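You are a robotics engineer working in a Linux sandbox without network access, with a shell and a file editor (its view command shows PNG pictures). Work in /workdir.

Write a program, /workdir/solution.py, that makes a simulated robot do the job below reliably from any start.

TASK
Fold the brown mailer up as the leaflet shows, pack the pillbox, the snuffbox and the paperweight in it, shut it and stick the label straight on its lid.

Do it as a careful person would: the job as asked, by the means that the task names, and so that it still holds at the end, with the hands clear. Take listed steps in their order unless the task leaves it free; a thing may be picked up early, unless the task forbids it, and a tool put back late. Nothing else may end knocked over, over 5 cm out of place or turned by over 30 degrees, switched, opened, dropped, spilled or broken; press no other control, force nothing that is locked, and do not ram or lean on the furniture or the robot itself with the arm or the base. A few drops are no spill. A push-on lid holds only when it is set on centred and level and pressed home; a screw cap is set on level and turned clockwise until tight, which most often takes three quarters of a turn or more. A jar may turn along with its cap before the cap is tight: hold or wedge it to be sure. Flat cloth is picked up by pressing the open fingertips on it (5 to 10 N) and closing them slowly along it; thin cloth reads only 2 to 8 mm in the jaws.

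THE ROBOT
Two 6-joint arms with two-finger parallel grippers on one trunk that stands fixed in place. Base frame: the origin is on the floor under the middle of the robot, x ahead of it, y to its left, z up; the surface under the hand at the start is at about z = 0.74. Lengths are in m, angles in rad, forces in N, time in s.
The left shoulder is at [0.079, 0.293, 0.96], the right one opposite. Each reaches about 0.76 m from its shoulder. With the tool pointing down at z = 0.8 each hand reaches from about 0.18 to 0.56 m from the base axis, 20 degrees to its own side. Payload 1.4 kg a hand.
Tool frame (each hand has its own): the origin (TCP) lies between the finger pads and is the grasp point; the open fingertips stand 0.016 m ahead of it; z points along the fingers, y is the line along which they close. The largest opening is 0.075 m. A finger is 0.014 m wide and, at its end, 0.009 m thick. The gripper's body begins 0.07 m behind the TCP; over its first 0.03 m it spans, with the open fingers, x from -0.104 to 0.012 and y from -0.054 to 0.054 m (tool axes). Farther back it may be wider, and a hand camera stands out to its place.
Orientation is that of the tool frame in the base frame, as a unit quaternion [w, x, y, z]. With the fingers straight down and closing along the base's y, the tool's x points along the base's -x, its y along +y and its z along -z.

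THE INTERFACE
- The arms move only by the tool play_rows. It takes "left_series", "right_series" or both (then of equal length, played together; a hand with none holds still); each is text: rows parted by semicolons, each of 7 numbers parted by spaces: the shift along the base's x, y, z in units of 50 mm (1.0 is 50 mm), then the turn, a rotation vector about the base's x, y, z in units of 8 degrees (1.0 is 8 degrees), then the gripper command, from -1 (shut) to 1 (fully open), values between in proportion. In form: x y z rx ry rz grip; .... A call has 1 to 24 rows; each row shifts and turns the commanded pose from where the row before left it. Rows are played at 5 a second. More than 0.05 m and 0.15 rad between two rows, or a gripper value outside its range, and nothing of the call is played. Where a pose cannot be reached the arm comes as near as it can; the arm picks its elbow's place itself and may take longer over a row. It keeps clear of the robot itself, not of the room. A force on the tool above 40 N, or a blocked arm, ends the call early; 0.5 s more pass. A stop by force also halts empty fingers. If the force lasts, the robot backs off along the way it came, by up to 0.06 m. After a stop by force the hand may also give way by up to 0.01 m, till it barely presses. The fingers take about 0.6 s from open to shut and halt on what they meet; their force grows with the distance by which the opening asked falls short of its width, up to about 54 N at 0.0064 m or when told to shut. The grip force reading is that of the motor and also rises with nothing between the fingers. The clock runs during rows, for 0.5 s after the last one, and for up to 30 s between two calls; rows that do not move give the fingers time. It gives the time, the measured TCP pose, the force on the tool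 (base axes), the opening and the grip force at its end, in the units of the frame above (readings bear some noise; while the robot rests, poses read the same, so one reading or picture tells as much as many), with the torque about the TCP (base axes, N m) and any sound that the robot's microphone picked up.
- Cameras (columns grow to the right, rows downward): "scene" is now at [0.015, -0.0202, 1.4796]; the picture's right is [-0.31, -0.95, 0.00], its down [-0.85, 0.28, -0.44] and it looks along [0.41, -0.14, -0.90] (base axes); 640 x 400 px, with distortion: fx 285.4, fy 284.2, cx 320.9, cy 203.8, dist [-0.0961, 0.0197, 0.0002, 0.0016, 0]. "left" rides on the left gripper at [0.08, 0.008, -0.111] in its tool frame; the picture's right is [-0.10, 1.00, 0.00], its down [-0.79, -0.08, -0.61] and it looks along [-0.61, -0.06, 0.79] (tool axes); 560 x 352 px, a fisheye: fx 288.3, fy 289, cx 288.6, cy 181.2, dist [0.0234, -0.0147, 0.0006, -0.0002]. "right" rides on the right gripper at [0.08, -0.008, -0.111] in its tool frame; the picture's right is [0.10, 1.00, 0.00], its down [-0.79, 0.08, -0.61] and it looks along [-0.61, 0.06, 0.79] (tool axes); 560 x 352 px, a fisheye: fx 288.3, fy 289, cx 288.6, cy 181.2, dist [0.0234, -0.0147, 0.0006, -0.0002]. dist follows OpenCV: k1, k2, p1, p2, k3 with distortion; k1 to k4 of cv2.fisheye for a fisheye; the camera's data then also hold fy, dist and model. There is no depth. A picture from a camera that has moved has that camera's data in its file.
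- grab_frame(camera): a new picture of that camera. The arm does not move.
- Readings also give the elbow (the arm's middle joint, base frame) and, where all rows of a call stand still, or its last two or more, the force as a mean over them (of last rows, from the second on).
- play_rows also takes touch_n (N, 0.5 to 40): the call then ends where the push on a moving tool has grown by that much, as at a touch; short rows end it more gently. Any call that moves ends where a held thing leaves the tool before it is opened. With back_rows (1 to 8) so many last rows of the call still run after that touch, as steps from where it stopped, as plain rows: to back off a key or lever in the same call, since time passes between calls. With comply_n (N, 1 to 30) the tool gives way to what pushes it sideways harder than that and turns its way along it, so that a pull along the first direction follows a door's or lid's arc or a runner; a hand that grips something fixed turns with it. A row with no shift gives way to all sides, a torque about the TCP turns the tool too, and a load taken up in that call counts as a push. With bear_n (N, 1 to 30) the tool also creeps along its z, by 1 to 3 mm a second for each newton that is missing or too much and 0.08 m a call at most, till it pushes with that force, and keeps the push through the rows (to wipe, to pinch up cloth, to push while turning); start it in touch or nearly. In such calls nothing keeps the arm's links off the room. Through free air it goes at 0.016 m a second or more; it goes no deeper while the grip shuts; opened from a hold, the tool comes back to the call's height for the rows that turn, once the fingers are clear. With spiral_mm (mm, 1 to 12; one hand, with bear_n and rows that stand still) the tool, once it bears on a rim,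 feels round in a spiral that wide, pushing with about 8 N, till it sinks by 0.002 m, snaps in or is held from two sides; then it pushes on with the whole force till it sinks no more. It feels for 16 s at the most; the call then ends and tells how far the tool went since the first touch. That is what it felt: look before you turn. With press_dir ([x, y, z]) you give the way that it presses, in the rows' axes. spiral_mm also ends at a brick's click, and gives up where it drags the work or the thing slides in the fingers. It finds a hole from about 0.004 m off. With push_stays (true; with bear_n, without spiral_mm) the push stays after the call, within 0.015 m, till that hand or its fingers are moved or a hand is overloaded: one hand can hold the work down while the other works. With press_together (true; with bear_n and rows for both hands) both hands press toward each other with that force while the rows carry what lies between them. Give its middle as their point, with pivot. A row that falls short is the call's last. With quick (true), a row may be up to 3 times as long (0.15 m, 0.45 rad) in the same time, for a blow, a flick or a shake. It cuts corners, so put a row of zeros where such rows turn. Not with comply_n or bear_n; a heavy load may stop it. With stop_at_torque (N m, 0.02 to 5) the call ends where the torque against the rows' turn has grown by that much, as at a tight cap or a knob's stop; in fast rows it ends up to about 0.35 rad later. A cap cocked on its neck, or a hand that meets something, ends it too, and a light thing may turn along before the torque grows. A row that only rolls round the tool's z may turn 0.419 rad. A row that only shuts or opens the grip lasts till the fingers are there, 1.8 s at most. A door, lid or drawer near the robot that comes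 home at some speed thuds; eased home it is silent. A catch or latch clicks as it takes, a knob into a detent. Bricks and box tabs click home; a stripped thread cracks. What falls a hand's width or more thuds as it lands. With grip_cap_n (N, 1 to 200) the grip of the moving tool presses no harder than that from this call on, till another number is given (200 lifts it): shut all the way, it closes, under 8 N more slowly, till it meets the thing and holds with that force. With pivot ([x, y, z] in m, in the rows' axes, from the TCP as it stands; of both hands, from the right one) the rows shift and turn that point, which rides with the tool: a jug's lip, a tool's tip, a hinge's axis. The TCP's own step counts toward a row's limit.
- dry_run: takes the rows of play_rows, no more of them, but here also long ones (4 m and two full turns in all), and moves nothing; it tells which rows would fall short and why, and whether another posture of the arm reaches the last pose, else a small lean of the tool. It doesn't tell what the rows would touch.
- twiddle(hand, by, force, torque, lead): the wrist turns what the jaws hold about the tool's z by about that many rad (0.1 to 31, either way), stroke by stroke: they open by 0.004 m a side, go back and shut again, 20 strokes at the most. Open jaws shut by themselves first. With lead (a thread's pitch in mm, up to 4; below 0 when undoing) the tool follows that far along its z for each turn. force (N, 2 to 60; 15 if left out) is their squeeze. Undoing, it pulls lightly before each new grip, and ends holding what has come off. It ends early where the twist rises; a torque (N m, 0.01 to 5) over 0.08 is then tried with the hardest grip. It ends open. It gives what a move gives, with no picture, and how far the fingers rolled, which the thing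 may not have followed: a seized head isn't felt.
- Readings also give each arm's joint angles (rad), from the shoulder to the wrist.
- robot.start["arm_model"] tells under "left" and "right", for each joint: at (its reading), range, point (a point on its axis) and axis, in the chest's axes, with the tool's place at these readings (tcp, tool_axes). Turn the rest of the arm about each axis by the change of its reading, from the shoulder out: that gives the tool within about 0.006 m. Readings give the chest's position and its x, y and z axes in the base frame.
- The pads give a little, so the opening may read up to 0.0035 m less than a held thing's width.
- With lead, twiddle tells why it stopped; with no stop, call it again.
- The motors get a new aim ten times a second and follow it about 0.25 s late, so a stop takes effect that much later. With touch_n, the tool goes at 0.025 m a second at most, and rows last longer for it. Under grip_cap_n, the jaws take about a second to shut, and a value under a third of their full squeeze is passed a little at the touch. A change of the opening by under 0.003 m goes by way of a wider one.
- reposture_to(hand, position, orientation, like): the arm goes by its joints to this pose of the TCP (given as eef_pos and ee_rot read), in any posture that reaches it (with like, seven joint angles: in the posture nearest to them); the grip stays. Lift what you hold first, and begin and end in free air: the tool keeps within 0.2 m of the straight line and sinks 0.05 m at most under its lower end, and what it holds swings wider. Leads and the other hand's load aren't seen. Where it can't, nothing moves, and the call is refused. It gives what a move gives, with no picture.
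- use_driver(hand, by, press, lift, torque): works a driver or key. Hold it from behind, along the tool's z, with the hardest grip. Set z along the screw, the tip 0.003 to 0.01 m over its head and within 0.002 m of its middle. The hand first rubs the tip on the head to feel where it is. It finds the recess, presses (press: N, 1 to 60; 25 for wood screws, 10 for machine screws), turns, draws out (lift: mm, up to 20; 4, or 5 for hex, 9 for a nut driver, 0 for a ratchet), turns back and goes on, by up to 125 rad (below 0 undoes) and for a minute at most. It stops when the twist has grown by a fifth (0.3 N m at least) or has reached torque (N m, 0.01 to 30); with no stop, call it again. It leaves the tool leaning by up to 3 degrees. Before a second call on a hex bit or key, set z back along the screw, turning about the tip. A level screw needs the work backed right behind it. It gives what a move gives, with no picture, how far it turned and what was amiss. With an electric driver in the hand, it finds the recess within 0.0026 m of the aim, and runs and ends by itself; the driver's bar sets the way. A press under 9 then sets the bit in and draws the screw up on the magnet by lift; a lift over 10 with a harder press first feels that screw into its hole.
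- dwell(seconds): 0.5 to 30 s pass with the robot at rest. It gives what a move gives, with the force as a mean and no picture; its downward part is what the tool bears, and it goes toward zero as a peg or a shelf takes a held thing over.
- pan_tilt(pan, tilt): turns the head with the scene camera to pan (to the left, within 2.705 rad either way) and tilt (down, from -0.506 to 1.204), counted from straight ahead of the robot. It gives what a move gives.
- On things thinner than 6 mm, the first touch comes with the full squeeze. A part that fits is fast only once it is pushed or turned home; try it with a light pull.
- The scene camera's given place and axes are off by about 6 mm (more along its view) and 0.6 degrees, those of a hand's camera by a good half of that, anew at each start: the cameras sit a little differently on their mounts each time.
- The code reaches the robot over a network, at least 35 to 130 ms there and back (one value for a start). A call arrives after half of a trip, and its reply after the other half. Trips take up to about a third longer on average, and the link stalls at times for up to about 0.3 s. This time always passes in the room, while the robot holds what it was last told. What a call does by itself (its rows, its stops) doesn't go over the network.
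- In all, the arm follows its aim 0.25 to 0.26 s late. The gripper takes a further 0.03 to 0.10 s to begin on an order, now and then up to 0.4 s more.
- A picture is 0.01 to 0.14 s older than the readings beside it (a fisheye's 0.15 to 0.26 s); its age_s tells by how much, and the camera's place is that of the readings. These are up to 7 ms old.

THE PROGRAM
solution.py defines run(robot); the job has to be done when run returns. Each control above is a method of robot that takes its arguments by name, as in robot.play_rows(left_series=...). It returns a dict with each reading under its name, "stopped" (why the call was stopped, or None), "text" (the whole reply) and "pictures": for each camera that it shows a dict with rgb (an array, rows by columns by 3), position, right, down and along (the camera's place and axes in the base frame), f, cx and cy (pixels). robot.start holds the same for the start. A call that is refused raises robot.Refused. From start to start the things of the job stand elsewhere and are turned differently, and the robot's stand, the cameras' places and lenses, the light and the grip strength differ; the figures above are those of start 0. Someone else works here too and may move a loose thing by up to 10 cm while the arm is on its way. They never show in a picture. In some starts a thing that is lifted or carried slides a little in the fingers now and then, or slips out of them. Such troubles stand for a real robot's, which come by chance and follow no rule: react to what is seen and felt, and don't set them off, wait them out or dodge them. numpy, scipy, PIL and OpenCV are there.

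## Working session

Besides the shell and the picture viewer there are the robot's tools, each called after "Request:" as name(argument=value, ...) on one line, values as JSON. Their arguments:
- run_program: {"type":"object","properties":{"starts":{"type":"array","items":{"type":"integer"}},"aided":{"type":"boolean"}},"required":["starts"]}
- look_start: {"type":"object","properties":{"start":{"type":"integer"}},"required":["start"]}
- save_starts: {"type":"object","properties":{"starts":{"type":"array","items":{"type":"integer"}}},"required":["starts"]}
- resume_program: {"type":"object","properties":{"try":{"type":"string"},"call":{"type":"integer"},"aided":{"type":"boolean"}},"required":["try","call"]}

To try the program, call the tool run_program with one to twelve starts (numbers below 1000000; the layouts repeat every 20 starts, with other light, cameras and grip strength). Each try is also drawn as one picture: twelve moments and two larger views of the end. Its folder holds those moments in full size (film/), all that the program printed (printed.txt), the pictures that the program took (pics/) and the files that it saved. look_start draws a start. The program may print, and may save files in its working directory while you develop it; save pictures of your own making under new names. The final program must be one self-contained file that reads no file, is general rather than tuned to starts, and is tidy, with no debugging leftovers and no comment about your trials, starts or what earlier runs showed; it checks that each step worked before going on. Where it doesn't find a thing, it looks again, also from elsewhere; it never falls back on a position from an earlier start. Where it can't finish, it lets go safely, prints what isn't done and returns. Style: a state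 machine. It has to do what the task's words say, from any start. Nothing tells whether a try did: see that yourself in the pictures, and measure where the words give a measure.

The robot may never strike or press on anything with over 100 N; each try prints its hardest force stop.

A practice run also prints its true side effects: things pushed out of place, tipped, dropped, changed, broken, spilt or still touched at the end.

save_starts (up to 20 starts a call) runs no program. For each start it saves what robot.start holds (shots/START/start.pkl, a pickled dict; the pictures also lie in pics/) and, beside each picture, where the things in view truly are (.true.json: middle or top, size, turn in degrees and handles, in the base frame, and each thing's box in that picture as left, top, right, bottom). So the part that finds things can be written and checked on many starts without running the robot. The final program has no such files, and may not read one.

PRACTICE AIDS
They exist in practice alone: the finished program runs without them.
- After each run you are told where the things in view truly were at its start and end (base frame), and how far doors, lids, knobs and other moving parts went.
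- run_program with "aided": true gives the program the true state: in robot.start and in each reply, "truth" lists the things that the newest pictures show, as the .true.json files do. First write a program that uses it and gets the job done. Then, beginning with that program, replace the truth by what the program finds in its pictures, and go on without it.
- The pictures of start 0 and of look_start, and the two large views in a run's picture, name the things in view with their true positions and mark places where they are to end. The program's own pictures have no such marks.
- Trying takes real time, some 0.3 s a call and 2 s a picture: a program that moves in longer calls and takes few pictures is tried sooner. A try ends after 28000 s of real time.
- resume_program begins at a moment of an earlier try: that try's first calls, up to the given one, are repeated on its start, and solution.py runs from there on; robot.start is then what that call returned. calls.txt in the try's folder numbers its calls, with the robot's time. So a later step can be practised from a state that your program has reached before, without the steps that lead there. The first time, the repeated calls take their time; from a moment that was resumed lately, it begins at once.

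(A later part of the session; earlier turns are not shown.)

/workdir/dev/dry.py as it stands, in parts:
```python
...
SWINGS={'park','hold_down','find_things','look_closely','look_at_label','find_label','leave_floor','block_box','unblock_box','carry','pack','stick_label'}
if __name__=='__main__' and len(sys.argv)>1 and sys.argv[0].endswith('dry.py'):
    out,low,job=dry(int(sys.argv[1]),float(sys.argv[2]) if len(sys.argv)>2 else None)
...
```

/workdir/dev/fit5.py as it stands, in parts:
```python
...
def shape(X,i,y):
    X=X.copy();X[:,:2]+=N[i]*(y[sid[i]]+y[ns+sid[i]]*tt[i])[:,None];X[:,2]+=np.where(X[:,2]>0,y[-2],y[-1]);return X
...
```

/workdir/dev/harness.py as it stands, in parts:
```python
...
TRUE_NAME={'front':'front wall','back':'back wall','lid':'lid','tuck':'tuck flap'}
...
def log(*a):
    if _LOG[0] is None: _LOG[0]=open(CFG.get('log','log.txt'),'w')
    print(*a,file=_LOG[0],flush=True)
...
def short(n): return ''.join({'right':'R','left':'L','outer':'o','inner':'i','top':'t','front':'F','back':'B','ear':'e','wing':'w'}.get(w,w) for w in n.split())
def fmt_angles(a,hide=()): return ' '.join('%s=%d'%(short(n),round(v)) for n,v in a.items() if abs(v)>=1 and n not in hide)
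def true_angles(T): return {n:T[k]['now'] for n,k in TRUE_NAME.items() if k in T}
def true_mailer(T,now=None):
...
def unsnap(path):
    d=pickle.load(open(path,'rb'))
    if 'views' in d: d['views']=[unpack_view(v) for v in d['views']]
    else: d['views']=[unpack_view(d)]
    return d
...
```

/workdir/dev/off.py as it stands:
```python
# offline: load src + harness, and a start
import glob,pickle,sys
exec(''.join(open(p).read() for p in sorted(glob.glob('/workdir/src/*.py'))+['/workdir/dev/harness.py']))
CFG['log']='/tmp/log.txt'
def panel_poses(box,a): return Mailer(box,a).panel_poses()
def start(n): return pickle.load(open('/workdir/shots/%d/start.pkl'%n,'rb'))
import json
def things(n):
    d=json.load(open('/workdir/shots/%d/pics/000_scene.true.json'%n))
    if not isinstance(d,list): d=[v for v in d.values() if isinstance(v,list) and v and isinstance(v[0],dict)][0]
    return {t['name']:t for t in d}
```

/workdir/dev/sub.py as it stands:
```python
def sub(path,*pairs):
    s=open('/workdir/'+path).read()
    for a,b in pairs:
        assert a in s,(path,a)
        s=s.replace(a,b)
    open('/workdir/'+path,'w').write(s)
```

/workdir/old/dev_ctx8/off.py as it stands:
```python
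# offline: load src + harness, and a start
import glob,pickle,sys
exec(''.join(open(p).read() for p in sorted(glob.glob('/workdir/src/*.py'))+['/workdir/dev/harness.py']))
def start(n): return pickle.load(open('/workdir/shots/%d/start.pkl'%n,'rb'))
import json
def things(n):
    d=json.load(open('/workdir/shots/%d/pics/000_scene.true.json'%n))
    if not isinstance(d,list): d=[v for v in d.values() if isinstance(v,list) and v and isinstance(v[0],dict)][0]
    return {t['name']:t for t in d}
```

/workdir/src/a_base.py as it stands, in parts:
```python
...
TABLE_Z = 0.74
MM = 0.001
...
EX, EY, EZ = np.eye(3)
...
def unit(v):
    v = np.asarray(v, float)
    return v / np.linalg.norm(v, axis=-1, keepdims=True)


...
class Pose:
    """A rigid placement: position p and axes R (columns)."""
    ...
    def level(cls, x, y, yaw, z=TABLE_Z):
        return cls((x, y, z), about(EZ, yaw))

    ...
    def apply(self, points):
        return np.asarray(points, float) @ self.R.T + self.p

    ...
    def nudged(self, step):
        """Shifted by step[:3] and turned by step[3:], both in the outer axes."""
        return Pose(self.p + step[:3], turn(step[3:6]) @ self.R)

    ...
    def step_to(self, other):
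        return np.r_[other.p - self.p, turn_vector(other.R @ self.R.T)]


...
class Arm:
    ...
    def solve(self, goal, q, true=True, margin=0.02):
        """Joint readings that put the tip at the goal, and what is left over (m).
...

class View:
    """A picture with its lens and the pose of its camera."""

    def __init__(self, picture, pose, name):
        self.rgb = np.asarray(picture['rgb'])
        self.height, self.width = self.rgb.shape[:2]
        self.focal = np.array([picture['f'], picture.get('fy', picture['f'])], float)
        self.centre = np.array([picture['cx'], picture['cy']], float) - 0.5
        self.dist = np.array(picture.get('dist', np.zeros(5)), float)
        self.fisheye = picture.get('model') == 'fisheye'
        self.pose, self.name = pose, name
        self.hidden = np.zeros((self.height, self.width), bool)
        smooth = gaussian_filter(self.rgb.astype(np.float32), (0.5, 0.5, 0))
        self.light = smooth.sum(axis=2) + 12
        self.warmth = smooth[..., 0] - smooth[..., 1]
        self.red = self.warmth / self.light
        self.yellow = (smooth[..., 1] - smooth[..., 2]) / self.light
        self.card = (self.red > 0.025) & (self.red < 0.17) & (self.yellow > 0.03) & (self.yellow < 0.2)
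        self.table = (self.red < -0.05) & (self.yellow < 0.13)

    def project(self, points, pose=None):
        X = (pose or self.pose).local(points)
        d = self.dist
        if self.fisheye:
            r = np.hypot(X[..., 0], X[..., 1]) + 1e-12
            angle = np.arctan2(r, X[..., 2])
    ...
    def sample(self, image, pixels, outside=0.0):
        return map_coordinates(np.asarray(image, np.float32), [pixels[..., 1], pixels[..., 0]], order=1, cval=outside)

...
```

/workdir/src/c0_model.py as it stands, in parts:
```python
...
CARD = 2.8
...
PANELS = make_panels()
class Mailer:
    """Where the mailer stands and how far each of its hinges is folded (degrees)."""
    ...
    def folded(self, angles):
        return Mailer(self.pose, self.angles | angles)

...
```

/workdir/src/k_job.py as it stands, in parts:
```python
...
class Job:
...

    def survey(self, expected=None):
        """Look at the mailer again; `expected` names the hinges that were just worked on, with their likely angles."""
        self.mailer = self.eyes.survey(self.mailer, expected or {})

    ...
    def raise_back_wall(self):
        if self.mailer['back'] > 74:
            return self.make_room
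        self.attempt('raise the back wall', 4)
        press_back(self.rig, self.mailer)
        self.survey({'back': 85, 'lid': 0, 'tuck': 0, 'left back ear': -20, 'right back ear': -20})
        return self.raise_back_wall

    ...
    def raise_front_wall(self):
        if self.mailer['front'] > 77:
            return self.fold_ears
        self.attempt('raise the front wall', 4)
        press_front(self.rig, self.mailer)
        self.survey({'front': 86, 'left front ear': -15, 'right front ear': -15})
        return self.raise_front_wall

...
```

View /workdir/v/a.png

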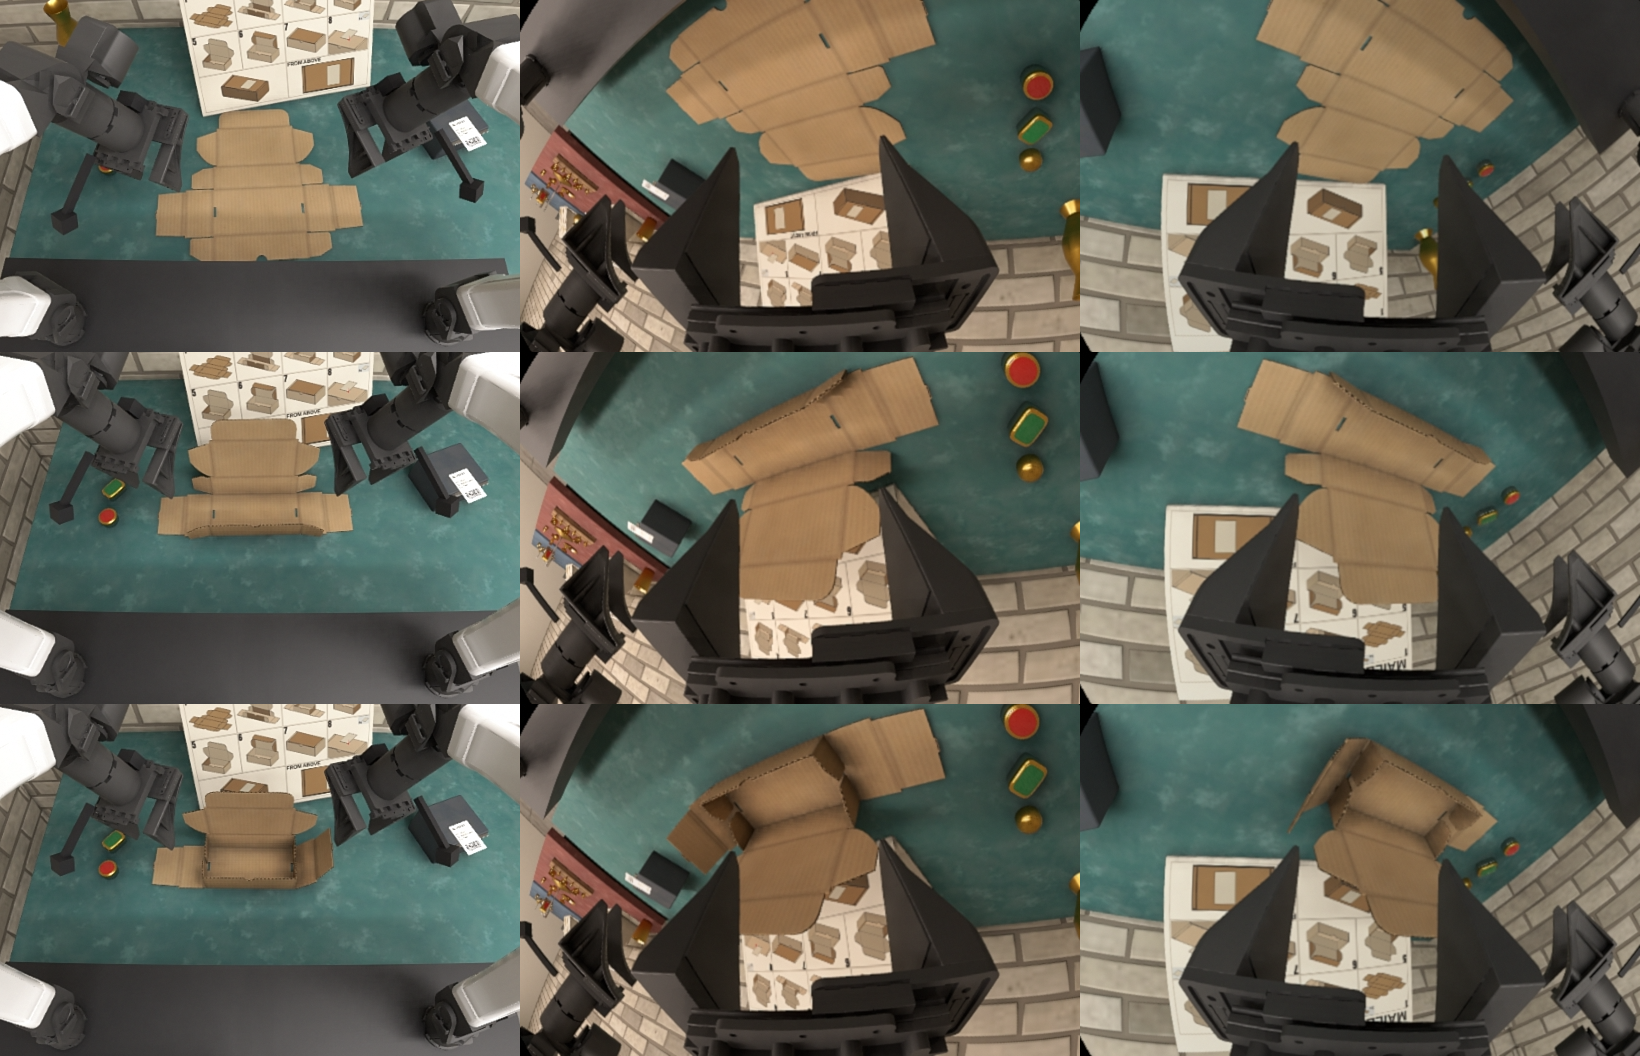

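```bash
cd /workdir && grep -h "cpu=" runs/088_start*/printed.txt | cut -c1-50; grep -h spent runs/088_start2[24]/log.txt; cat > dev/vis.py <<'EOF'
exec(open('/workdir/dev/off.py').read())
from PIL import Image
def truth_of(d):
    m=true_mailer(d['truth'],d['now']) or Mailer(d['before'][0],true_angles(d['truth']))
    return m
def overlay(v,m,pose=None,scale=2,box=None,colour=(0,255,255),img=None):
    im=cv2.resize(v.rgb,None,fx=scale,fy=scale,interpolation=cv2.INTER_CUBIC) if img is None else img
    allp=[]
    for n,P in m.panel_poses().items():
        o=PANELS[n].outline; o=np.vstack([a+(b-a)*t for a,b in zip(o,np.roll(o,-1,0)) for t in np.arange(0,1,.1)])
        px=(v.project(P.apply(o),pose)+.5)*scale-.5; allp.append(px)
        for p in px: cv2.circle(im,tuple(np.round(p).astype(int)),0,colour,-1)
    return im,np.vstack(allp)
def crop(im,px,w,h):
    c=((px.min(0)+px.max(0))/2).astype(int); x=int(np.clip(c[0]-w//2,0,im.shape[1]-w)); y=int(np.clip(c[1]-h//2,0,im.shape[0]-h))
    return im[y:y+h,x:x+w]
EOF
cat > /tmp/m.py <<'EOF'
exec(open('/workdir/dev/vis.py').read())
fs=sorted(glob.glob('/workdir/runs/088_start24/snap*survey.pkl'))
rows=[]
for i in (9,22):
    d=unsnap(fs[i]); V=d['views']; m=truth_of(d)
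    rows.append(np.hstack([crop(*overlay(V[0],m,scale=3),560,560),crop(*overlay(V[1],m),600,560),crop(*overlay(V[2],m),600,560)]))
    print(fs[i][-20:],fmt_angles(true_angles(d['truth'])))
Image.fromarray(np.vstack(rows)).save('/workdir/v/a.png')
EOF
python3 /tmp/m.py
```

```text
end at None t=998 real=1773 cpu=56 F=89 B=91 lid=9
end at None t=1012 real=1785 cpu=59 F=89 B=91 lid=
end at calibrate t=82 real=170 cpu=17  | (257.1 -1
end at None t=956 real=1618 cpu=53 F=89 B=91 lid=9
end at shut_lid t=1062 real=1812 cpu=54 F=91 B=91 
end at fold_sides t=573 real=1038 cpu=41 F=91 B=82
end at fold_sides t=792 real=1377 cpu=44 F=84 B=85
end at fold_sides t=557 real=1042 cpu=33 F=82 B=85
end at None t=1072 real=1738 cpu=53 F=89 B=91 lid=
end at None t=943 real=1675 cpu=55 F=89 B=91 lid=9
end at shut_lid t=980 real=1687 cpu=50 F=91 B=91 l
end at None t=1008 real=1756 cpu=58 F=89 B=91 lid=
spent {'play_rows': (385, 1213), 'pan_tilt': (3, 4), 'grab_frame': (144, 300), 'dwell': (20, 172), 'reposture_to': (6, 11)}
spent {'play_rows': (392, 1206), 'pan_tilt': (3, 5), 'grab_frame': (146, 316), 'dwell': (20, 163), 'reposture_to': (6, 11)}
snap_0233_survey.pkl F=83 B=78 tuck=1 LFe=83 LBe=89 RFe=90 RBe=89 Rw=1
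snap_0443_survey.pkl F=89 B=86 lid=3 tuck=-5 LFe=89 LBe=89 Lw=85 Lo=90 Lt=81 Li=98 RFe=89 RBe=89 Rw=84 Ro=90 Rt=80 Ri=99
```

View /workdir/v/a.png

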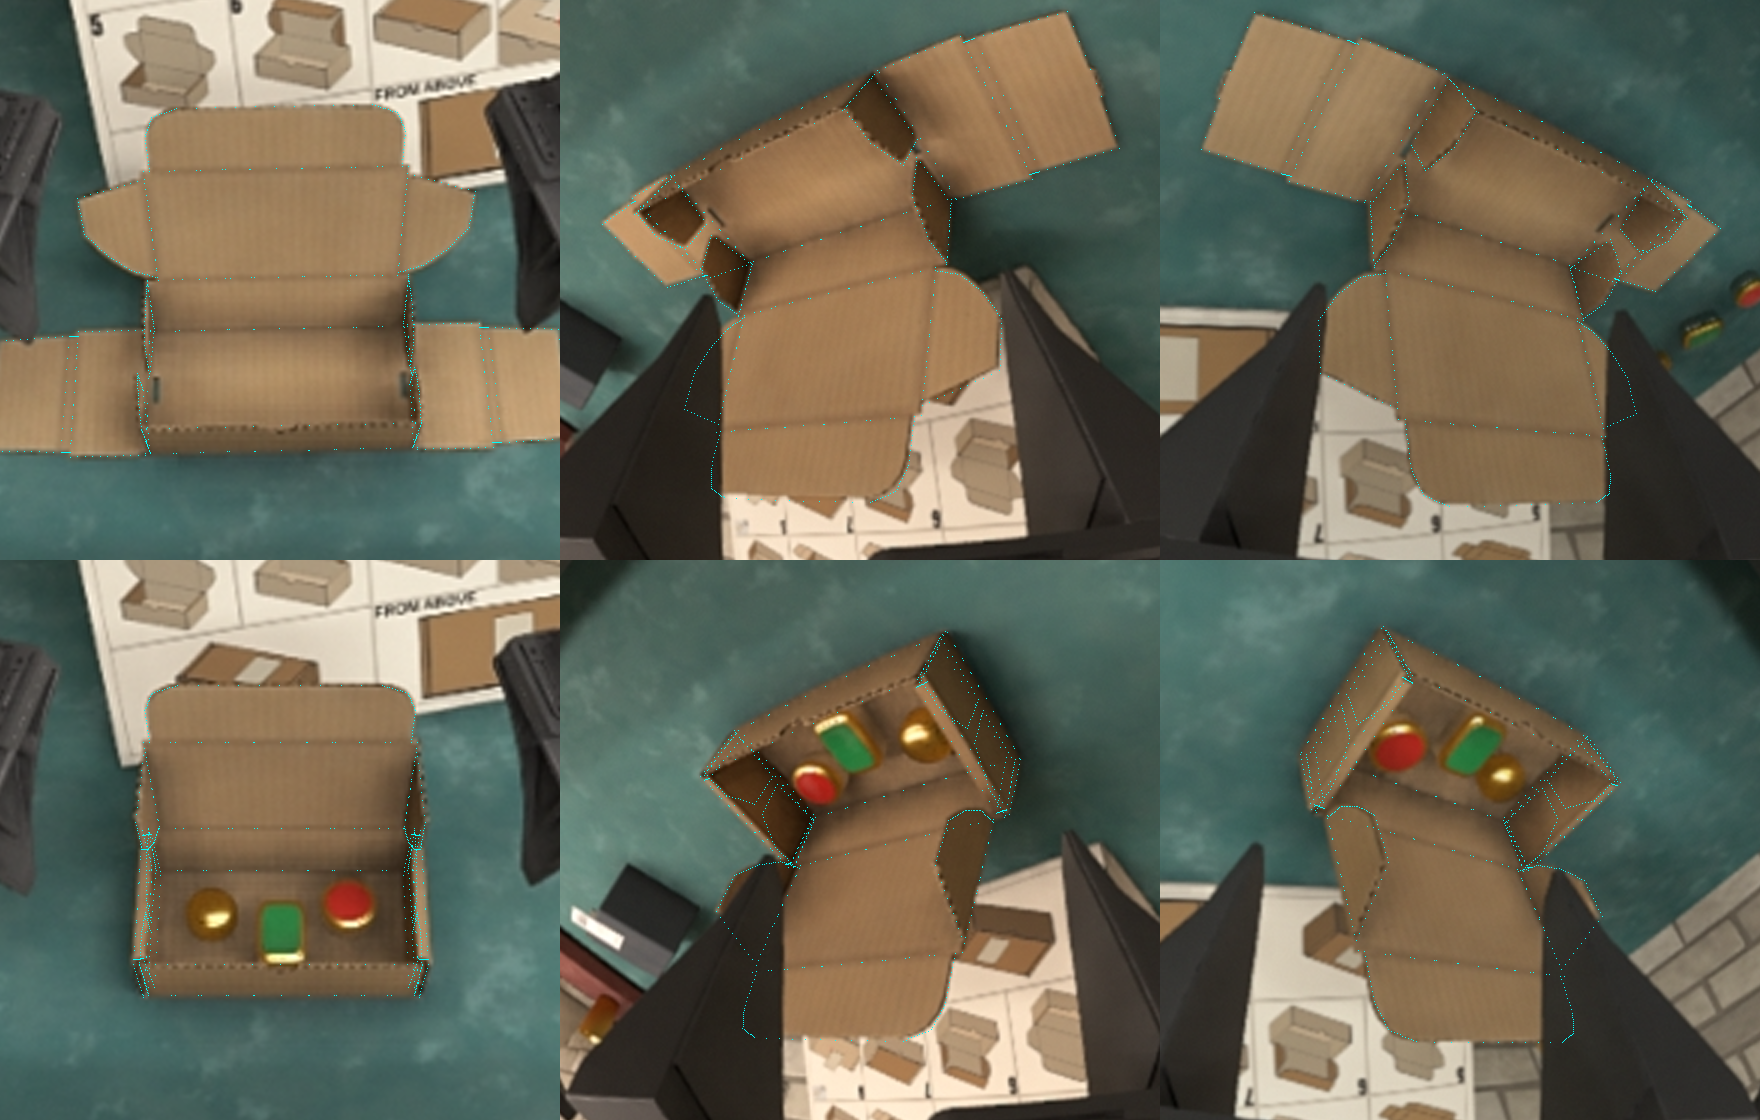

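```bash
cd /workdir && cat > /tmp/m.py <<'EOF'
exec(open('/workdir/dev/vis.py').read())
import random
fs=sorted(glob.glob('/workdir/runs/08[468]_start*/snap*survey.pkl')); print(len(fs))
by={}
for f in fs: by.setdefault(f.split('/')[-2],[]).append(f)
for r,l in by.items():
    if len(l)<12: continue
    d=unsnap(l[10]); m=truth_of(d); out=[]
    for v in d['views']:
        mask=np.zeros(v.rgb.shape[:2],np.uint8)
        for n,P in m.panel_poses().items():
            cv2.fillConvexPoly(mask,np.round(v.project(P.apply(PANELS[n].outline))).astype(np.int32),1)
        mask=cv2.erode(mask,np.ones((7,7)))>0
        ch=v.red+v.yellow
        c=mask&(ch>0.04)
        white=(v.light>520)&~mask
        fing=ch[300:340,200:380] if v.name!='scene' else ch[340:390,200:440]
        out.append('%s card %s L%s white %.2f grey %.2f'%(v.name[0],(100*np.percentile(ch[c],[2,50,98])).round().astype(int),np.percentile(v.light[c],[1,50,99]).astype(int),np.median(ch[white]) if white.any() else 0,np.median(fing)))
    print(r[4:],' | '.join(out))
EOF
python3 /tmp/m.py
```

```text
565
start0 s card [16 18 20] L[176 306 421] white 0.03 grey 0.03 | l card [ 6 16 27] L[118 358 480] white 0.04 grey 0.03 | r card [ 6 19 22] L[158 343 453] white 0.06 grey 0.04
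start3 s card [17 19 20] L[157 292 374] white 0.03 grey 0.03 | l card [15 18 29] L[ 77 261 316] white 0.05 grey 0.05 | r card [14 16 18] L[167 271 339] white 0.03 grey 0.01
start21 s card [17 19 20] L[201 313 431] white 0.03 grey 0.03 | l card [ 9 20 31] L[ 91 271 355] white 0.07 grey 0.07 | r card [ 6 19 22] L[146 337 474] white 0.06 grey 0.04
start23 s card [17 19 21] L[138 245 371] white 0.04 grey 0.04 | l card [ 6 17 29] L[ 76 225 324] white 0.05 grey 0.04 | r card [14 17 20] L[114 242 374] white 0.04 grey 0.02
start29 s card [17 19 20] L[180 301 381] white 0.03 grey 0.02 | l card [11 21 32] L[ 99 312 369] white 0.09 grey 0.08 | r card [17 21 23] L[119 293 377] white 0.08 grey 0.09
start30 s card [14 16 18] L[172 304 457] white 0.01 grey 0.00 | l card [ 6 16 27] L[105 306 446] white 0.03 grey 0.02 | r card [14 17 20] L[158 293 466] white 0.03 grey 0.02
start31 s card [17 19 20] L[190 309 461] white 0.03 grey 0.03 | l card [ 9 20 31] L[101 302 484] white 0.07 grey 0.06 | r card [ 6 19 22] L[140 305 488] white 0.06 grey 0.04
start32 s card [16 18 19] L[199 342 414] white 0.03 grey 0.02 | l card [17 19 30] L[111 352 407] white 0.07 grey 0.06 | r card [16 18 21] L[168 293 354] white 0.05 grey 0.03
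start35 s card [18 19 21] L[144 247 369] white 0.04 grey 0.03 | l card [ 9 20 31] L[ 96 282 423] white 0.08 grey 0.07 | r card [ 5 18 20] L[112 241 372] white 0.05 grey 0.02
start39 s card [15 17 18] L[148 264 401] white 0.01 grey 0.01 | l card [ 6 17 29] L[ 97 264 390] white 0.05 grey 0.03 | r card [ 5 19 22] L[126 262 414] white 0.06 grey 0.04
start22 s card [13 14 16] L[156 286 413] white -0.01 grey -0.02 | l card [ 8 19 30] L[ 83 263 373] white 0.06 grey 0.06 | r card [ 6 18 21] L[132 281 405] white 0.06 grey 0.04
start24 s card [15 18 19] L[185 349 484] white 0.02 grey 0.01 | l card [10 21 32] L[113 349 475] white 0.08 grey 0.07 | r card [ 5 18 21] L[143 323 457] white 0.05 grey 0.03
start26 s card [17 19 21] L[181 323 403] white 0.04 grey 0.03 | l card [10 20 33] L[ 84 264 324] white 0.06 grey 0.06 | r card [13 15 18] L[192 352 452] white 0.03 grey 0.01
start27 s card [16 18 20] L[157 283 369] white 0.03 grey 0.02 | l card [ 7 18 29] L[ 91 290 353] white 0.06 grey 0.04 | r card [ 7 20 23] L[ 67 175 241] white 0.00 grey 0.06
start28 s card [16 18 19] L[168 283 409] white 0.03 grey 0.02 | l card [ 7 18 30] L[ 79 243 333] white 0.05 grey 0.04 | r card [ 7 19 22] L[126 277 403] white 0.06 grey 0.05
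start33 s card [21 23 25] L[171 283 393] white 0.07 grey 0.07 | l card [12 22 33] L[118 336 453] white 0.10 grey 0.09 | r card [ 9 21 24] L[112 262 373] white 0.08 grey 0.07
start34 s card [16 17 18] L[226 374 452] white 0.02 grey 0.02 | l card [18 19 29] L[124 362 421] white 0.07 grey 0.06 | r card [17 18 21] L[240 401 492] white 0.06 grey 0.04
start36 s card [17 19 20] L[185 322 438] white 0.03 grey 0.03 | l card [ 9 19 30] L[128 355 463] white 0.07 grey 0.06 | r card [ 5 18 21] L[142 337 486] white 0.06 grey 0.03
start37 s card [17 19 20] L[158 263 373] white 0.02 grey 0.02 | l card [ 6 18 29] L[ 97 296 408] white 0.05 grey 0.03 | r card [ 5 18 21] L[134 291 424] white 0.05 grey 0.02
start38 s card [18 20 23] L[129 232 338] white 0.05 grey 0.05 | l card [10 21 34] L[ 74 215 298] white 0.07 grey 0.07 | r card [ 8 20 23] L[108 225 324] white 0.07 grey 0.05
start52 s card [15 17 18] L[227 365 474] white 0.03 grey 0.02 | l card [10 19 31] L[ 99 320 395] white 0.07 grey 0.06 | r card [ 9 17 20] L[140 329 425] white 0.04 grey 0.02
```

```bash
cd /workdir && cat > /tmp/m.py <<'EOF'
exec(open('/workdir/dev/vis.py').read())
fs=sorted(glob.glob('/workdir/runs/08[468]_start*/snap*survey.pkl'))
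by={}
for f in fs: by.setdefault(f.split('/')[-2],[]).append(f)
A=[]
for r,l in by.items():
  for f in l[1::5]:
    d=unsnap(f); m=truth_of(d); out=[]
    for v in d['views']:
        mask=np.zeros(v.rgb.shape[:2],np.uint8)
        for n,P in m.panel_poses().items():
            cv2.fillConvexPoly(mask,np.round(v.project(P.apply(PANELS[n].outline))).astype(np.int32),1)
        mask=cv2.erode(mask,np.ones((7,7)))>0
        rgb=gaussian_filter(v.rgb.astype(np.float32),(.5,.5,0))
        tab=np.median(rgb[v.table],axis=0)
        s=rgb*(np.array([60,104,97])/tab); L=s.sum(2)+12
        red=(s[...,0]-s[...,1])/L; yel=(s[...,1]-s[...,2])/L
        c=mask&(red+yel>0.09); white=(v.light>520)&~mask&(v.rgb.max(2)<250)
        sl=(slice(300,340),slice(200,380)) if v.name!='scene' else (slice(340,390),slice(200,440))
        if c.sum()<50: continue
        A.append(['slr'.index(v.name[0]),*tab,np.median(red[c]),np.median(yel[c]),np.median(L[c]),np.median(red[sl]),np.median(yel[sl]),np.median(L[sl]),*(np.median(x[white]) if white.sum()>50 else np.nan for x in (red,yel,L)),v.table.mean()])
A=np.array(A); np.set_printoptions(precision=3)
print('tab rgb, card r y L, grey r y L, white r y L, share')
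for k in range(3): print(np.nanpercentile(A[A[:,0]==k][:,1:],[1,50,99],axis=0))
EOF
python3 /tmp/m.py
```

```text
tab rgb, card r y L, grey r y L, white r y L, share
[[ 53.291  74.813  69.566   0.001   0.101 238.59   -0.055   0.007 217.3    -0.055   0.013 562.908   0.127]
 [ 62.631  88.19   83.998   0.013   0.105 339.809  -0.049   0.012 250.587  -0.051   0.017 665.059   0.207]
 [ 78.442 110.362 103.385   0.028   0.118 436.655  -0.042   0.014 289.767  -0.045   0.037 779.304   0.303]]
[[ 43.086  62.985  56.222  -0.003   0.1   207.1    -0.053   0.02   93.278  -0.054   0.022 492.431   0.243]
 [ 58.736  82.488  75.428   0.012   0.105 365.164  -0.043   0.032 116.593  -0.046   0.036 683.091   0.315]
 [ 78.167 110.786 107.842   0.029   0.119 455.199  -0.029   0.043 159.104  -0.035   0.04  857.7     0.405]]
[[ 34.068  50.622  46.479   0.007   0.099 262.591  -0.046   0.018 112.079  -0.045   0.026 476.843   0.23 ]
 [ 62.25   92.489  86.893   0.021   0.105 326.904  -0.04    0.025 134.938  -0.039   0.037 625.146   0.317]
 [ 82.621 122.787 111.77    0.044   0.118 412.818  -0.02    0.047 157.206  -0.032   0.042 741.977   0.403]]
```

```bash
cd /workdir && python3 - <<'EOF'
import sys; sys.path.insert(0,'dev')
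from sub import sub
sub('src/a_base.py',("""        self.hidden = np.zeros((self.height, self.width), bool)
        smooth = gaussian_filter(self.rgb.astype(np.float32), (0.5, 0.5, 0))
        self.light = smooth.sum(axis=2) + 12
""","""        smooth = gaussian_filter(self.rgb.astype(np.float32), (0.5, 0.5, 0))
        sparse = smooth[::4, ::4].reshape(-1, 3)
        green = sparse[sparse[:, 1] > 1.15 * sparse[:, 0] + 3]
        if len(green) > 300:
            smooth *= TABLE_COLOUR / np.median(green, axis=0)
        self.light = smooth.sum(axis=2) + 12
"""),("""class View:
    \"\"\"A picture with its lens and the pose of its camera.\"\"\"
""","""TABLE_COLOUR = np.float32([62, 92, 92])


class View:
    \"\"\"A picture with its lens and the pose of its camera. Its colours are balanced by those of the table.\"\"\"
"""))
EOF
cat > src/c_fit.py <<'EOF'


# ------------------------------------------------- the mailer in pictures

NAMES = list(PANELS)
CORNERS = np.array([panel.outline[np.minimum(np.arange(8), len(panel.outline) - 1)] for panel in PANELS.values()])
FOLD_RANGE = {'front': (-4, 130), 'back': (-4, 130), 'lid': (-25, 96), 'tuck': (-30, 130), 'ear': (-50, 130),
              'wing': (-50, 130), 'outer': (0, 96), 'top': None, 'inner': (-100, 130)}
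CAMERA_DOUBT = np.repeat([0.001, 0.003], 3)


def carried_by(name):
    """This panel and all that hang on it."""
    return [name] + [other for child, panel in PANELS.items() if panel.parent == name for other in carried_by(child)]


def edge_samples():
    """Points along all panels' edges in the flat blank: each one's panel, and its place, tangent and outward direction."""
    owners, samples = [], []
    for k, panel in enumerate(PANELS.values()):
        for a, b in zip(panel.outline, np.roll(panel.outline, -1, axis=0)):
            count, outward = round(np.linalg.norm(b - a) / 0.007), unit(np.cross(b - a, EZ))
            outward *= np.sign(outward @ (a - panel.outline.mean(axis=0)))
            owners += [k] * count
            samples += [(a + (b - a) * (n + 0.5) / count, unit(b - a), outward, EZ) for n in range(count)]
    return np.array(owners), np.array(samples)


CARRIES = np.array([[other in carried_by(name) for other in NAMES] for name in NAMES])
EDGE_OWNERS, EDGE_SAMPLES = edge_samples()

Edges = namedtuple('Edges', 'owners points across scale miss fit support')


def dot(a, b):
    return (a * b).sum(axis=-1)


class Shape:
    """A mailer's panels where they stand."""

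    def __init__(self, mailer):
        poses = mailer.panel_poses().values()
        self.axes, self.origins = np.array([pose.R.T for pose in poses]), np.array([pose.p for pose in poses])
        self.corners = CORNERS @ self.axes + self.origins[:, None]

    def depths(self, eye, rays):
        """How far each ray from the eye goes before it meets a panel."""
        spokes, normals = self.corners - eye, self.axes[:, 2]
        sides = (rays @ np.cross(spokes, np.roll(spokes, -1, axis=1)).reshape(-1, 3).T).reshape(len(rays), -1, 8)
        depths = dot(spokes[:, 0], normals) / (rays @ normals.T + 1e-12)
        return np.where((sides.min(axis=2) * sides.max(axis=2) >= -1e-14) & (depths > 0), depths, np.inf).min(axis=1)

    def edges(self, view, camera, panels, reach):
        """The edges of these panels that a view should show, and how they match what lies within `reach` pixels of them."""
        chosen = panels[EDGE_OWNERS]
        owners = EDGE_OWNERS[chosen]
        points, tangents, outward, normals = (EDGE_SAMPLES[chosen] @ self.axes[owners]).transpose(1, 0, 2)
        points = points + self.origins[owners]
        distance = np.linalg.norm(points - camera.p, axis=1)
        across = np.cross(tangents, points - camera.p)
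        length, across = np.linalg.norm(across, axis=1) / distance, unit(across * np.sign(dot(across, outward) + 1e-12)[:, None])
        points += CARD / 2 * MM * normals * np.sign(dot(normals, across))[:, None]
        beyond = self.depths(camera.p, unit(points + 1.5 * MM * across - camera.p)) - distance
        seen = (beyond > 5 * MM) & (dot(across, outward) > 0.1)
        pixels, shifted = view.project(np.stack([points[seen], points[seen] + MM * across[seen]]), camera)
        scale = np.linalg.norm(shifted - pixels, axis=1)
        miss, fit, support = match_edges(view, pixels, (shifted - pixels) / scale[:, None], np.isinf(beyond[seen]), reach)
        return Edges(owners[seen], points[seen], across[seen], scale / MM, miss, fit * length[seen], support * length[seen])


def match_edges(view, pixels, normals, outline, reach):
    """For each edge point: the offset of the best match, how clear that is, and how far the picture speaks for an edge here."""
    if not len(pixels):
        return np.zeros((3, 0))
    offsets = np.arange(-reach - 2, reach + 2.1, 0.5)
    spots = (pixels[:, None] + offsets[:, None] * normals[:, None]).astype(np.float32)
    tint, shade, kind, hidden = cv2.remap(view.layers, spots, None, cv2.INTER_LINEAR, borderValue=(0, 0, 0, 1)).transpose(2, 0, 1)
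    step = np.hypot((tint[:, 2:-6] - tint[:, 6:-2]) / 0.06, (shade[:, 2:-6] - shade[:, 6:-2]) / 0.2)
    inside, outside, clear = kind[:, :-8], kind[:, 8:], 1 - np.maximum(hidden[:, :-8], hidden[:, 8:])
    likely = np.where(outline[:, None], 1 - 0.6 * outside.clip(0), 1 + outside.clip(None, 0))
    fit = step / (step + 0.6) * inside.clip(0) * likely * clear * (1 - 0.4 * (offsets[4:-4] / reach) ** 2)
    best, middle = fit.argmax(axis=1), len(offsets) // 2
    against = 0.3 - 0.5 * kind[:, 0].clip(None, 0) + 0.2 * outline * kind[:, -1].clip(0)
    return offsets[4:-4][best], fit.max(axis=1), fit.max(axis=1) - against * (1 - hidden[:, middle - 4:middle + 5].max(axis=1))


class Fit:
    """Fits the mailer's place and angles to its edges in several views."""

    def __init__(self, views, mailer):
        self.views, self.mailer, self.guess = views, mailer, dict(mailer.angles)
        self.slips = np.zeros((len(views), 6))

    def edges(self, mailer, panels=CARRIES[0], reach=2):
        shape = Shape(mailer)
        return [shape.edges(view, view.pose.nudged(slip), panels, reach) for view, slip in zip(self.views, self.slips)]

    def support(self, mailer=None, panels=CARRIES[0]):
        """For each panel, how far the pictures speak for its edges."""
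        return sum(np.bincount(edges.owners, edges.support, len(NAMES)) for edges in self.edges(mailer or self.mailer, panels))

    def refine(self, reaches, give):
        """Least squares steps; each hinge may leave its guessed angle by about `give` degrees."""
        count = len(NAMES) - 1
        doubt = np.r_[0.05, 0.05, 0.3, np.radians(np.broadcast_to(give, len(NAMES))[1:]), np.tile(CAMERA_DOUBT, len(self.views))]
        for reach in reaches:
            mailer, shape, rows, misses = self.mailer, Shape(self.mailer), [], []
            hinges, axes = (np.array([[getattr(panel, part)] for panel in PANELS.values()]) @ shape.axes for part in ('hinge', 'axis'))
            hinges = hinges + shape.origins[:, None]
            for k, (view, edges) in enumerate(zip(self.views, self.edges(mailer, reach=reach))):
                moments = np.cross(edges.points, edges.across)
                folds = (moments @ axes[:, 0].T + edges.across @ np.cross(hinges, axes)[:, 0].T) * CARRIES.T[edges.owners]
                slips = np.zeros((len(moments), len(self.views), 6))
                slips[:, k] = -np.c_[edges.across, moments - np.cross(view.pose.p, edges.across)]
                turns = moments[:, 2] - np.cross(mailer.pose.p, edges.across)[:, 2]
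                rows.append(np.c_[edges.across[:, :2], turns, folds[:, 1:], slips.reshape(len(slips), -1)] * edges.scale[:, None])
                misses.append((edges.miss, (edges.fit - 0.15).clip(0)))
            J, (miss, weight) = np.vstack(rows), np.hstack(misses)
            offset = np.r_[0, 0, 0, np.radians([mailer[name] - self.guess[name] for name in NAMES[1:]]), self.slips.ravel()]
            step = np.zeros(len(doubt))
            for width in (reach, reach / 2, reach / 4):
                robust = J.T * (weight / (1 + ((miss - J @ step) / width) ** 2) / (1 + reach / 2))
                step = np.linalg.solve(robust @ J + np.diag(doubt ** -2), robust @ miss - offset / doubt ** 2)
            angles = {name: mailer[name] + turned for name, turned in zip(NAMES[1:], np.degrees(step[3:]))}
            self.mailer = Mailer(mailer.pose.nudged(np.r_[step[:2], 0, 0, 0, step[2]]), angles)
            self.slips += step[3 + count:].reshape(-1, 6)

    def scan(self, name, loose):
        """Try all angles of one hinge, going by the panels that it carries and whose own angles are known."""
        unknown = [other for child in carried_by(name)[1:] if child in loose for other in carried_by(child)]
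        panels, span = CARRIES[NAMES.index(name)] & ~np.isin(NAMES, unknown), FOLD_RANGE[name.split()[-1]]
        if span:
            def score(angle):
                return self.support(self.mailer.folded({name: angle}), panels).sum() - min(0.06 * abs(angle - self.guess[name]), 2.5)

            stride = 3.0 if panels[NAMES.index('lid')] else 6.0
            best = max([self.mailer[name], *np.arange(*span, stride)], key=score)
            best = max(best + stride * np.array([0, -0.33, 0.33]), key=score)
            self.mailer, self.guess[name] = self.mailer.folded({name: best}), best


def search_mailer(view, mailer, reach, yaws):
    """The level pose near the mailer's at which its outline fits the picture best, and how well."""
    cell, half, around = 0.003, 0.36, mailer.pose.p
    size = int(2 * half / cell)
    ticks = np.arange(-reach - half, reach + half, cell)
    grid = np.stack([*np.meshgrid(around[0] + ticks, around[1] + ticks), np.full((len(ticks),) * 2, TABLE_Z)], -1)
    evidence = view.sample(view.layers[..., 2], view.project(grid))
    best = (-np.inf, None)
    for yaw in yaws:
        rays = Shape(Mailer(Pose.level(*around[:2], yaw), mailer.angles)).corners - view.pose.p
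        shadows = (view.pose.p - around + rays * (TABLE_Z - view.pose.p[2]) / rays[..., 2:])[..., :2]
        shape = np.zeros((size, size), np.uint8)
        for corners in np.round((shadows + half) / cell * 8).astype(np.int32):
            cv2.fillConvexPoly(shape, corners, 1, shift=3)
        rim = cv2.dilate(shape, np.ones((17, 17), np.uint8))
        scores = cv2.matchTemplate(evidence, 2.0 * shape.astype(np.float32) - rim, cv2.TM_CCORR) / rim.sum()
        _, score, _, (column, row) = cv2.minMaxLoc(scores)
        if score > best[0]:
            best = score, Pose.level(around[0] - reach + column * cell, around[1] - reach + row * cell, yaw)
    return best[1], best[0]


def fit_mailer(views, guess, loose):
    """The mailer as the views show it, and how well they do; the first view is from above. The loose hinges may be far from the guess."""
    pose, _ = search_mailer(views[0], guess, 0.13, guess.pose.yaw + np.arange(-40, 41, 5))
    pose, _ = search_mailer(views[0], Mailer(pose, guess.angles), 0.02, pose.yaw + np.arange(-4, 5, 2))
    give = np.array([12 if name in loose else 3 for name in NAMES])
    fits = [Fit(views, Mailer(start, guess.angles)) for start in (guess.pose, pose)]
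    for fit in fits:
        fit.refine((12, 8, 5, 3), give)
    fit = max(fits, key=lambda fit: fit.support().sum())
    for doubtful in (loose, ()):
        support = fit.support()
        doubtful = [name for k, name in enumerate(NAMES[1:], 1) if name in doubtful or support[k] < -2]
        for name in doubtful:
            fit.scan(name, doubtful)
        fit.refine((4, 3, 2) if doubtful else (2,), give)
    return fit.mailer, fit.support().sum()
EOF
python3 - <<'EOF'
import sys; sys.path.insert(0,'/workdir/dev')
from sub import sub
sub('/workdir/src/a_base.py',("""        self.table = (self.red < -0.05) & (self.yellow < 0.13)
""","""        self.table = (self.red < -0.05) & (self.yellow < 0.13)
        tint = self.red + self.yellow
        plain = (np.abs(self.red) < 0.035) & (tint < 0.06)
        robot = cv2.dilate(cv2.erode(np.uint8(plain & (self.light < 330)), np.ones((4, 4))), np.ones((7, 7)))
        kind = (self.card & (tint > 0.085)) * 1.0 - (self.table | plain & (self.light > 400))
        self.layers = np.float32(np.dstack([tint, np.log(self.light), kind, robot]))
"""))
EOF
cat > dev/ev.py <<'EOF'
exec(open('/workdir/dev/vis.py').read())
import multiprocessing as mp
cv2.setNumThreads(1)
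def one(f):
    d=unsnap(f); t=truth_of(d); before=Mailer(*d['before']); ex=d['expected']
    t0=time.process_time(); m,q=fit_mailer(d['views'],before.folded(ex),list(ex)); dt=time.process_time()-t0
    s=t.pose.step_to(m.pose); err={}
    for n in NAMES[1:]:
        if TRUE_NAME[n] in d['now'] and not n.endswith('top'):
            e=m[n]-t[n]
            if n.endswith('inner'): e+=m[n[:-5]+'top']-t[n[:-5]+'top']
            err[n]=e
    return f,s[0]*1000,s[1]*1000,np.degrees(s[5]),err,q,dt,t.angles,m.angles,ex
def tag(f): return f.split('/')[-2].replace('_start','/')+':'+f.split('/')[-1][5:9]
if __name__=='__main__':
    fs=sorted(glob.glob('/workdir/runs/%s/snap*survey.pkl'%(sys.argv[1])))[::int(sys.argv[2])]
    with mp.Pool(2) as p: R=p.map(one,fs)
    pickle.dump(R,open('/tmp/ev.pkl','wb'))
    A=np.array([r[1:4]+r[5:7] for r in R]); np.set_printoptions(precision=1)
    print(len(R),'x y yaw q dt pct 2/50/98\n',np.percentile(A,[2,50,98],axis=0).T.round(1).tolist())
    for kind in ('front','back','lid','tuck','front ear','back ear','wing','outer','inner'):
        e=[v for r in R for n,v in r[4].items() if n.replace('left ','').replace('right ','')==kind]
        if e: print(kind,np.percentile(e,[2,16,50,84,98]).round(1),end='; ')
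    print(); k=0
    for r in R:
        bad={n:v for n,v in r[4].items() if abs(v)>(5 if n in('front','back','lid') else 9)}
        if bad or np.hypot(r[1],r[2])>3.5 or abs(r[3])>1.3:
            k+=1
            if k<int(sys.argv[3]): print(tag(r[0]),'%.0f %.0f %.1f q%d'%(r[1],r[2],r[3],r[5]),' '.join('%s %d/%d'%(short(n),r[8][n],r[7][n]) for n in bad))
    print('bad',k)
EOF
export OMP_NUM_THREADS=1 OPENBLAS_NUM_THREADS=1; time python3 dev/ev.py '088_start2[24]' 1 40
```

```text
Traceback (most recent call last):
  File "<stdin>", line 3, in <module>
  File "/workdir/dev/sub.py", line 2, in sub
    s=open('/workdir/'+path).read()
      ~~~~^^^^^^^^^^^^^^^^^^
FileNotFoundError: [Errno 2] No such file or directory: '/workdir//workdir/src/a_base.py'
multiprocessing.pool.RemoteTraceback: 
"""
Traceback (most recent call last):
  File "/workdir/dev/ev.py", line 6, in one
    t0=time.process_time(); m,q=fit_mailer(d['views'],before.folded(ex),list(ex)); dt=time.process_time()-t0
                                ~~~~~~~~~~^^^^^^^^^^^^^^^^^^^^^^^^^^^^^^^^^^^^^^^
  File "<string>", line 850, in fit_mailer
  File "<string>", line 832, in search_mailer
AttributeError: 'View' object has no attribute 'layers'
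"""

The above exception was the direct cause of the following exception:

Traceback (most recent call last):
  File "/workdir/dev/ev.py", line 17, in <module>
    with mp.Pool(2) as p: R=p.map(one,fs)
                            ~~~~~^^^^^^^^
AttributeError: 'View' object has no attribute 'layers'

real	0m2.841s
user	0m1.820s
sys	0m0.403s
```

```bash
cd /workdir && python3 - <<'EOF'
import sys; sys.path.insert(0,'/workdir/dev')
from sub import sub
sub('src/a_base.py',("""        self.table = (self.red < -0.05) & (self.yellow < 0.13)
""","""        self.table = (self.red < -0.05) & (self.yellow < 0.13)
        tint = self.red + self.yellow
        plain = (np.abs(self.red) < 0.035) & (tint < 0.06)
        robot = cv2.dilate(cv2.erode(np.uint8(plain & (self.light < 330)), np.ones((4, 4))), np.ones((7, 7)))
        kind = (self.card & (tint > 0.085)) * 1.0 - (self.table | plain & (self.light > 400))
        self.layers = np.float32(np.dstack([tint, np.log(self.light), kind, robot]))
"""))
EOF
export OMP_NUM_THREADS=1 OPENBLAS_NUM_THREADS=1; time python3 dev/ev.py '088_start2[24]' 1 40
```

```text
60 x y yaw q dt pct 2/50/98
 [[-0.9, -0.1, 0.5], [-1.7, -0.4, 0.4], [-0.2, -0.0, 0.2], [182.8, 313.4, 384.5], [0.5, 0.9, 2.4]]
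front [-0.9 -0.7 -0.1  0.3  0.5]; back [-1.1 -0.9 -0.6 -0.3 -0.2]; lid [-2.6 -1.2 -0.1  0.9  2.8]; tuck [-10.   -3.1  -0.1   0.7   3.5]; front ear [-0.9 -0.6 -0.1  0.5  0.9]; back ear [-1.4 -1.2 -0.8  0.5  1.1]; wing [-10.5  -0.4   0.1   0.6   2. ]; outer [-3.7 -0.6  0.2  1.   2. ]; inner [-1.1 -0.5  0.   0.5  7.6]; 
088/22:0180 -0 -1 -0.1 q219 Rw -13/1
088/22:0484 0 -1 -0.1 q359 tuck 86/100 Lw 110/88
088/24:0168 -1 -0 0.0 q188 tuck 12/1
088/24:0186 0 -1 -0.0 q220 Lw -15/0 Rw -9/1
088/24:0490 -0 -1 -0.1 q369 tuck 87/97
bad 5
real	0m37.211s
user	1m5.884s
sys	0m1.319s
```

```bash
cd /workdir && export OMP_NUM_THREADS=1 OPENBLAS_NUM_THREADS=1; time python3 dev/ev.py '08[468]_start*' 1 90
```

```text
565 x y yaw q dt pct 2/50/98
 [[-1.0, -0.2, 0.7], [-1.5, -0.1, 0.9], [-0.2, -0.0, 0.3], [148.4, 315.7, 380.4], [0.5, 0.9, 2.7]]
front [-3.2 -1.7 -0.4  0.1  3.3]; back [-1.  -0.7 -0.4 -0.1  2. ]; lid [-4.2 -1.3 -0.   0.8  3.1]; tuck [-8.5 -0.5  0.1  1.  10.2]; front ear [-1.3 -0.7 -0.1  0.4  1.1]; back ear [-1.7 -1.  -0.5  0.7  1.7]; wing [-4.4 -0.4  0.2  0.7 11.3]; outer [-4.1 -0.6  0.   0.7  2. ]; inner [-2.5 -0.4 -0.   0.5  7.5]; 
084/0:0489 -1 -1 -0.1 q404 F 87/82
084/3:0352 -0 1 0.2 q315 Li 98/99
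086/21:0478 0 -0 0.2 q332 tuck 88/100
086/23:0168 -0 0 0.0 q199 tuck 12/1
086/23:0471 -0 -1 0.0 q291 lid 88/38
086/29:0153 -1 0 -0.0 q101 LBe 4/-23 RBe 4/-24
086/29:0161 0 0 -0.0 q226 lid 25/18
086/30:0186 -0 -1 -0.1 q207 Lw 23/0 Rw 18/0
086/30:0486 0 -1 -0.2 q332 tuck 90/100
086/31:0177 -0 -1 -0.1 q221 Lw 10/0
086/31:0284 0 -0 -0.2 q323 Ri 103/98
086/31:0500 1 0 0.1 q300 tuck 95/-40
086/31:0514 1 -0 -0.1 q288 tuck 90/-40
086/32:0513 0 -0 -0.0 q301 tuck 99/-34
086/35:0161 -1 0 0.0 q188 Rw -10/1
086/35:0179 -1 -0 -0.0 q192 Lw 23/0
086/35:0470 52 2 -0.1 q125 lid -6/7 tuck 76/88 Li 66/97
086/35:0487 21 1 0.1 q57 lid 83/15 tuck 63/96
086/39:0161 -0 0 -0.1 q190 tuck 13/1
086/39:0284 0 -1 -0.2 q334 Ri 101/96
086/39:0456 -0 -1 0.0 q317 lid 94/39
088/22:0180 -0 -1 -0.1 q219 Rw -13/1
088/22:0484 0 -1 -0.1 q359 tuck 86/100 Lw 110/88
088/24:0168 -1 -0 0.0 q188 tuck 12/1
088/24:0186 0 -1 -0.0 q220 Lw -15/0 Rw -9/1
088/24:0490 -0 -1 -0.1 q369 tuck 87/97
088/26:0176 -0 -0 0.0 q183 Lw 17/0 Rw 14/1
088/26:0459 0 -1 0.3 q346 lid -19/0
088/26:0477 -1 -1 0.0 q352 tuck 87/97
088/27:0160 -1 0 -0.2 q197 tuck -31/0 Lw -18/0 Rw -17/1
088/27:0178 0 -1 -0.1 q127 tuck 93/0 Lw 56/0 Rw 61/1
088/27:0285 -0 -1 -0.2 q305 Ri 17/90
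088/27:0527 0 -0 -0.0 q381 lid 3/12
088/27:0605 -0 -0 -0.2 q324 Li 95/85
088/28:0165 -0 -1 -0.0 q81 tuck 63/0 Lw -31/0 Rw -30/1
088/28:0290 147 23 -38.0 q-179 F 45/81 B 88/81 lid -5/0 LFe 51/88 LBe 71/87 Lw 72/0 Lo 72/0
088/33:0315 -0 -1 0.2 q295 RFe 103/79 RBe 111/84
088/33:0340 0 -1 0.1 q320 RFe 125/81 RBe 113/84
088/33:0362 1 -0 0.1 q316 RBe 116/84
088/33:0387 -0 -1 0.1 q312 RBe 117/84
088/33:0409 0 -1 0.1 q308 RFe 104/81 RBe 121/84
088/34:0131 -0 0 -0.1 q116 tuck -15/0 Rw -8/-35
088/34:0139 1 0 -0.0 q202 Rw -2/-35
088/34:0157 1 -1 -0.2 q109 Rw 0/-35
088/36:0179 -0 -1 -0.0 q216 Lw 15/0 Rw 22/1
088/36:0286 0 -2 -0.1 q332 Ri 100/99
088/36:0505 -0 -1 -0.0 q382 Lw 99/88
088/37:0161 -1 0 0.1 q180 Rw -19/1
088/37:0179 0 -1 -0.1 q205 Lw 11/0 Rw 11/1
088/37:0288 -0 -1 -0.1 q290 Ri 14/92
088/37:0486 -0 -1 -0.2 q349 Lw 67/88
088/38:0161 -1 -0 -0.0 q135 tuck 115/0 Lw 63/0 Rw 62/1
088/38:0179 0 -0 0.0 q143 tuck 91/0 Lw 93/0 Rw 85/1
088/38:0284 -0 -1 -0.0 q348 Ri 69/99
088/52:0179 0 -0 -0.1 q212 Lw 14/0
bad 55
real	5m24.329s
user	10m13.497s
sys	0m12.838s
```

```bash
cd /workdir && cat >> dev/vis.py <<'EOF'
def path_of(t):
    r,c=t.split(':'); a,b=r.split('/'); return glob.glob('/workdir/runs/%s_start%s/snap_%s_*.pkl'%(a,b,c))[0]
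def show(V,m,size=440):
    fit=Fit(V,m); out=[]
    for v,e,sc in zip(V,fit.edges(m),(2.5,1.25,1.25)):
        im=cv2.resize(v.rgb,None,fx=sc,fy=sc,interpolation=cv2.INTER_CUBIC); px=(v.project(e.points)+.5)*sc-.5
        for p,s in zip(px,e.support): cv2.circle(im,tuple(np.round(p).astype(int)),1,(0,255,0) if s>0.1 else (255,0,0) if s<-0.1 else (255,255,0),-1)
        out.append(crop(im,px,size+60,size))
    return np.hstack(out)
EOF
cat > /tmp/m.py <<'EOF'
exec(open('/workdir/dev/vis.py').read())
rows=[]
for t in sys.argv[1:]:
    d=unsnap(path_of(t)); m=truth_of(d); rows.append(show(d['views'],m))
    print(t,fmt_angles(m.angles),d['expected']); s=Fit(d['views'],m).support(); print(' '.join('%s %d'%(short(n),x) for n,x in zip(NAMES,s)),int(s.sum()))
Image.fromarray(np.vstack(rows)).save('/workdir/v/a.png')
EOF
python3 /tmp/m.py 086/23:0471 088/38:0161 088/27:0178
```

```text
086/23:0471 F=88 B=91 lid=38 tuck=92 LFe=89 LBe=89 Lw=87 Lo=90 Lt=81 Li=98 RFe=89 RBe=90 Rw=87 Ro=90 Rt=81 Ri=98 {'lid': 90, 'tuck': 88}
floor 49 F 71 B 33 lid 15 tuck 67 LFe 4 LBe 0 Lw 16 Lo 22 Lt 16 Li 4 RFe 4 RBe 0 Rw 15 Ro 23 Rt 15 Ri 4 364
088/38:0161 B=143 lid=7 LBe=-24 RBe=-24 Rw=1 {}
floor -22 F 29 B -20 lid -6 tuck -23 LFe 15 LBe -14 Lw -7 Lo 4 Lt 1 Li 23 RFe 14 RBe -15 Rw -7 Ro 4 Rt 1 Ri 19 -3
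088/27:0178 F=51 B=75 lid=4 LBe=-17 RBe=-18 Rw=1 {'front': 50, 'back': 143.3}
floor 0 F 35 B 0 lid 1 tuck 19 LFe 12 LBe 14 Lw 11 Lo 8 Lt 2 Li 36 RFe 12 RBe 14 Rw 14 Ro 7 Rt 2 Ri 35 226
```

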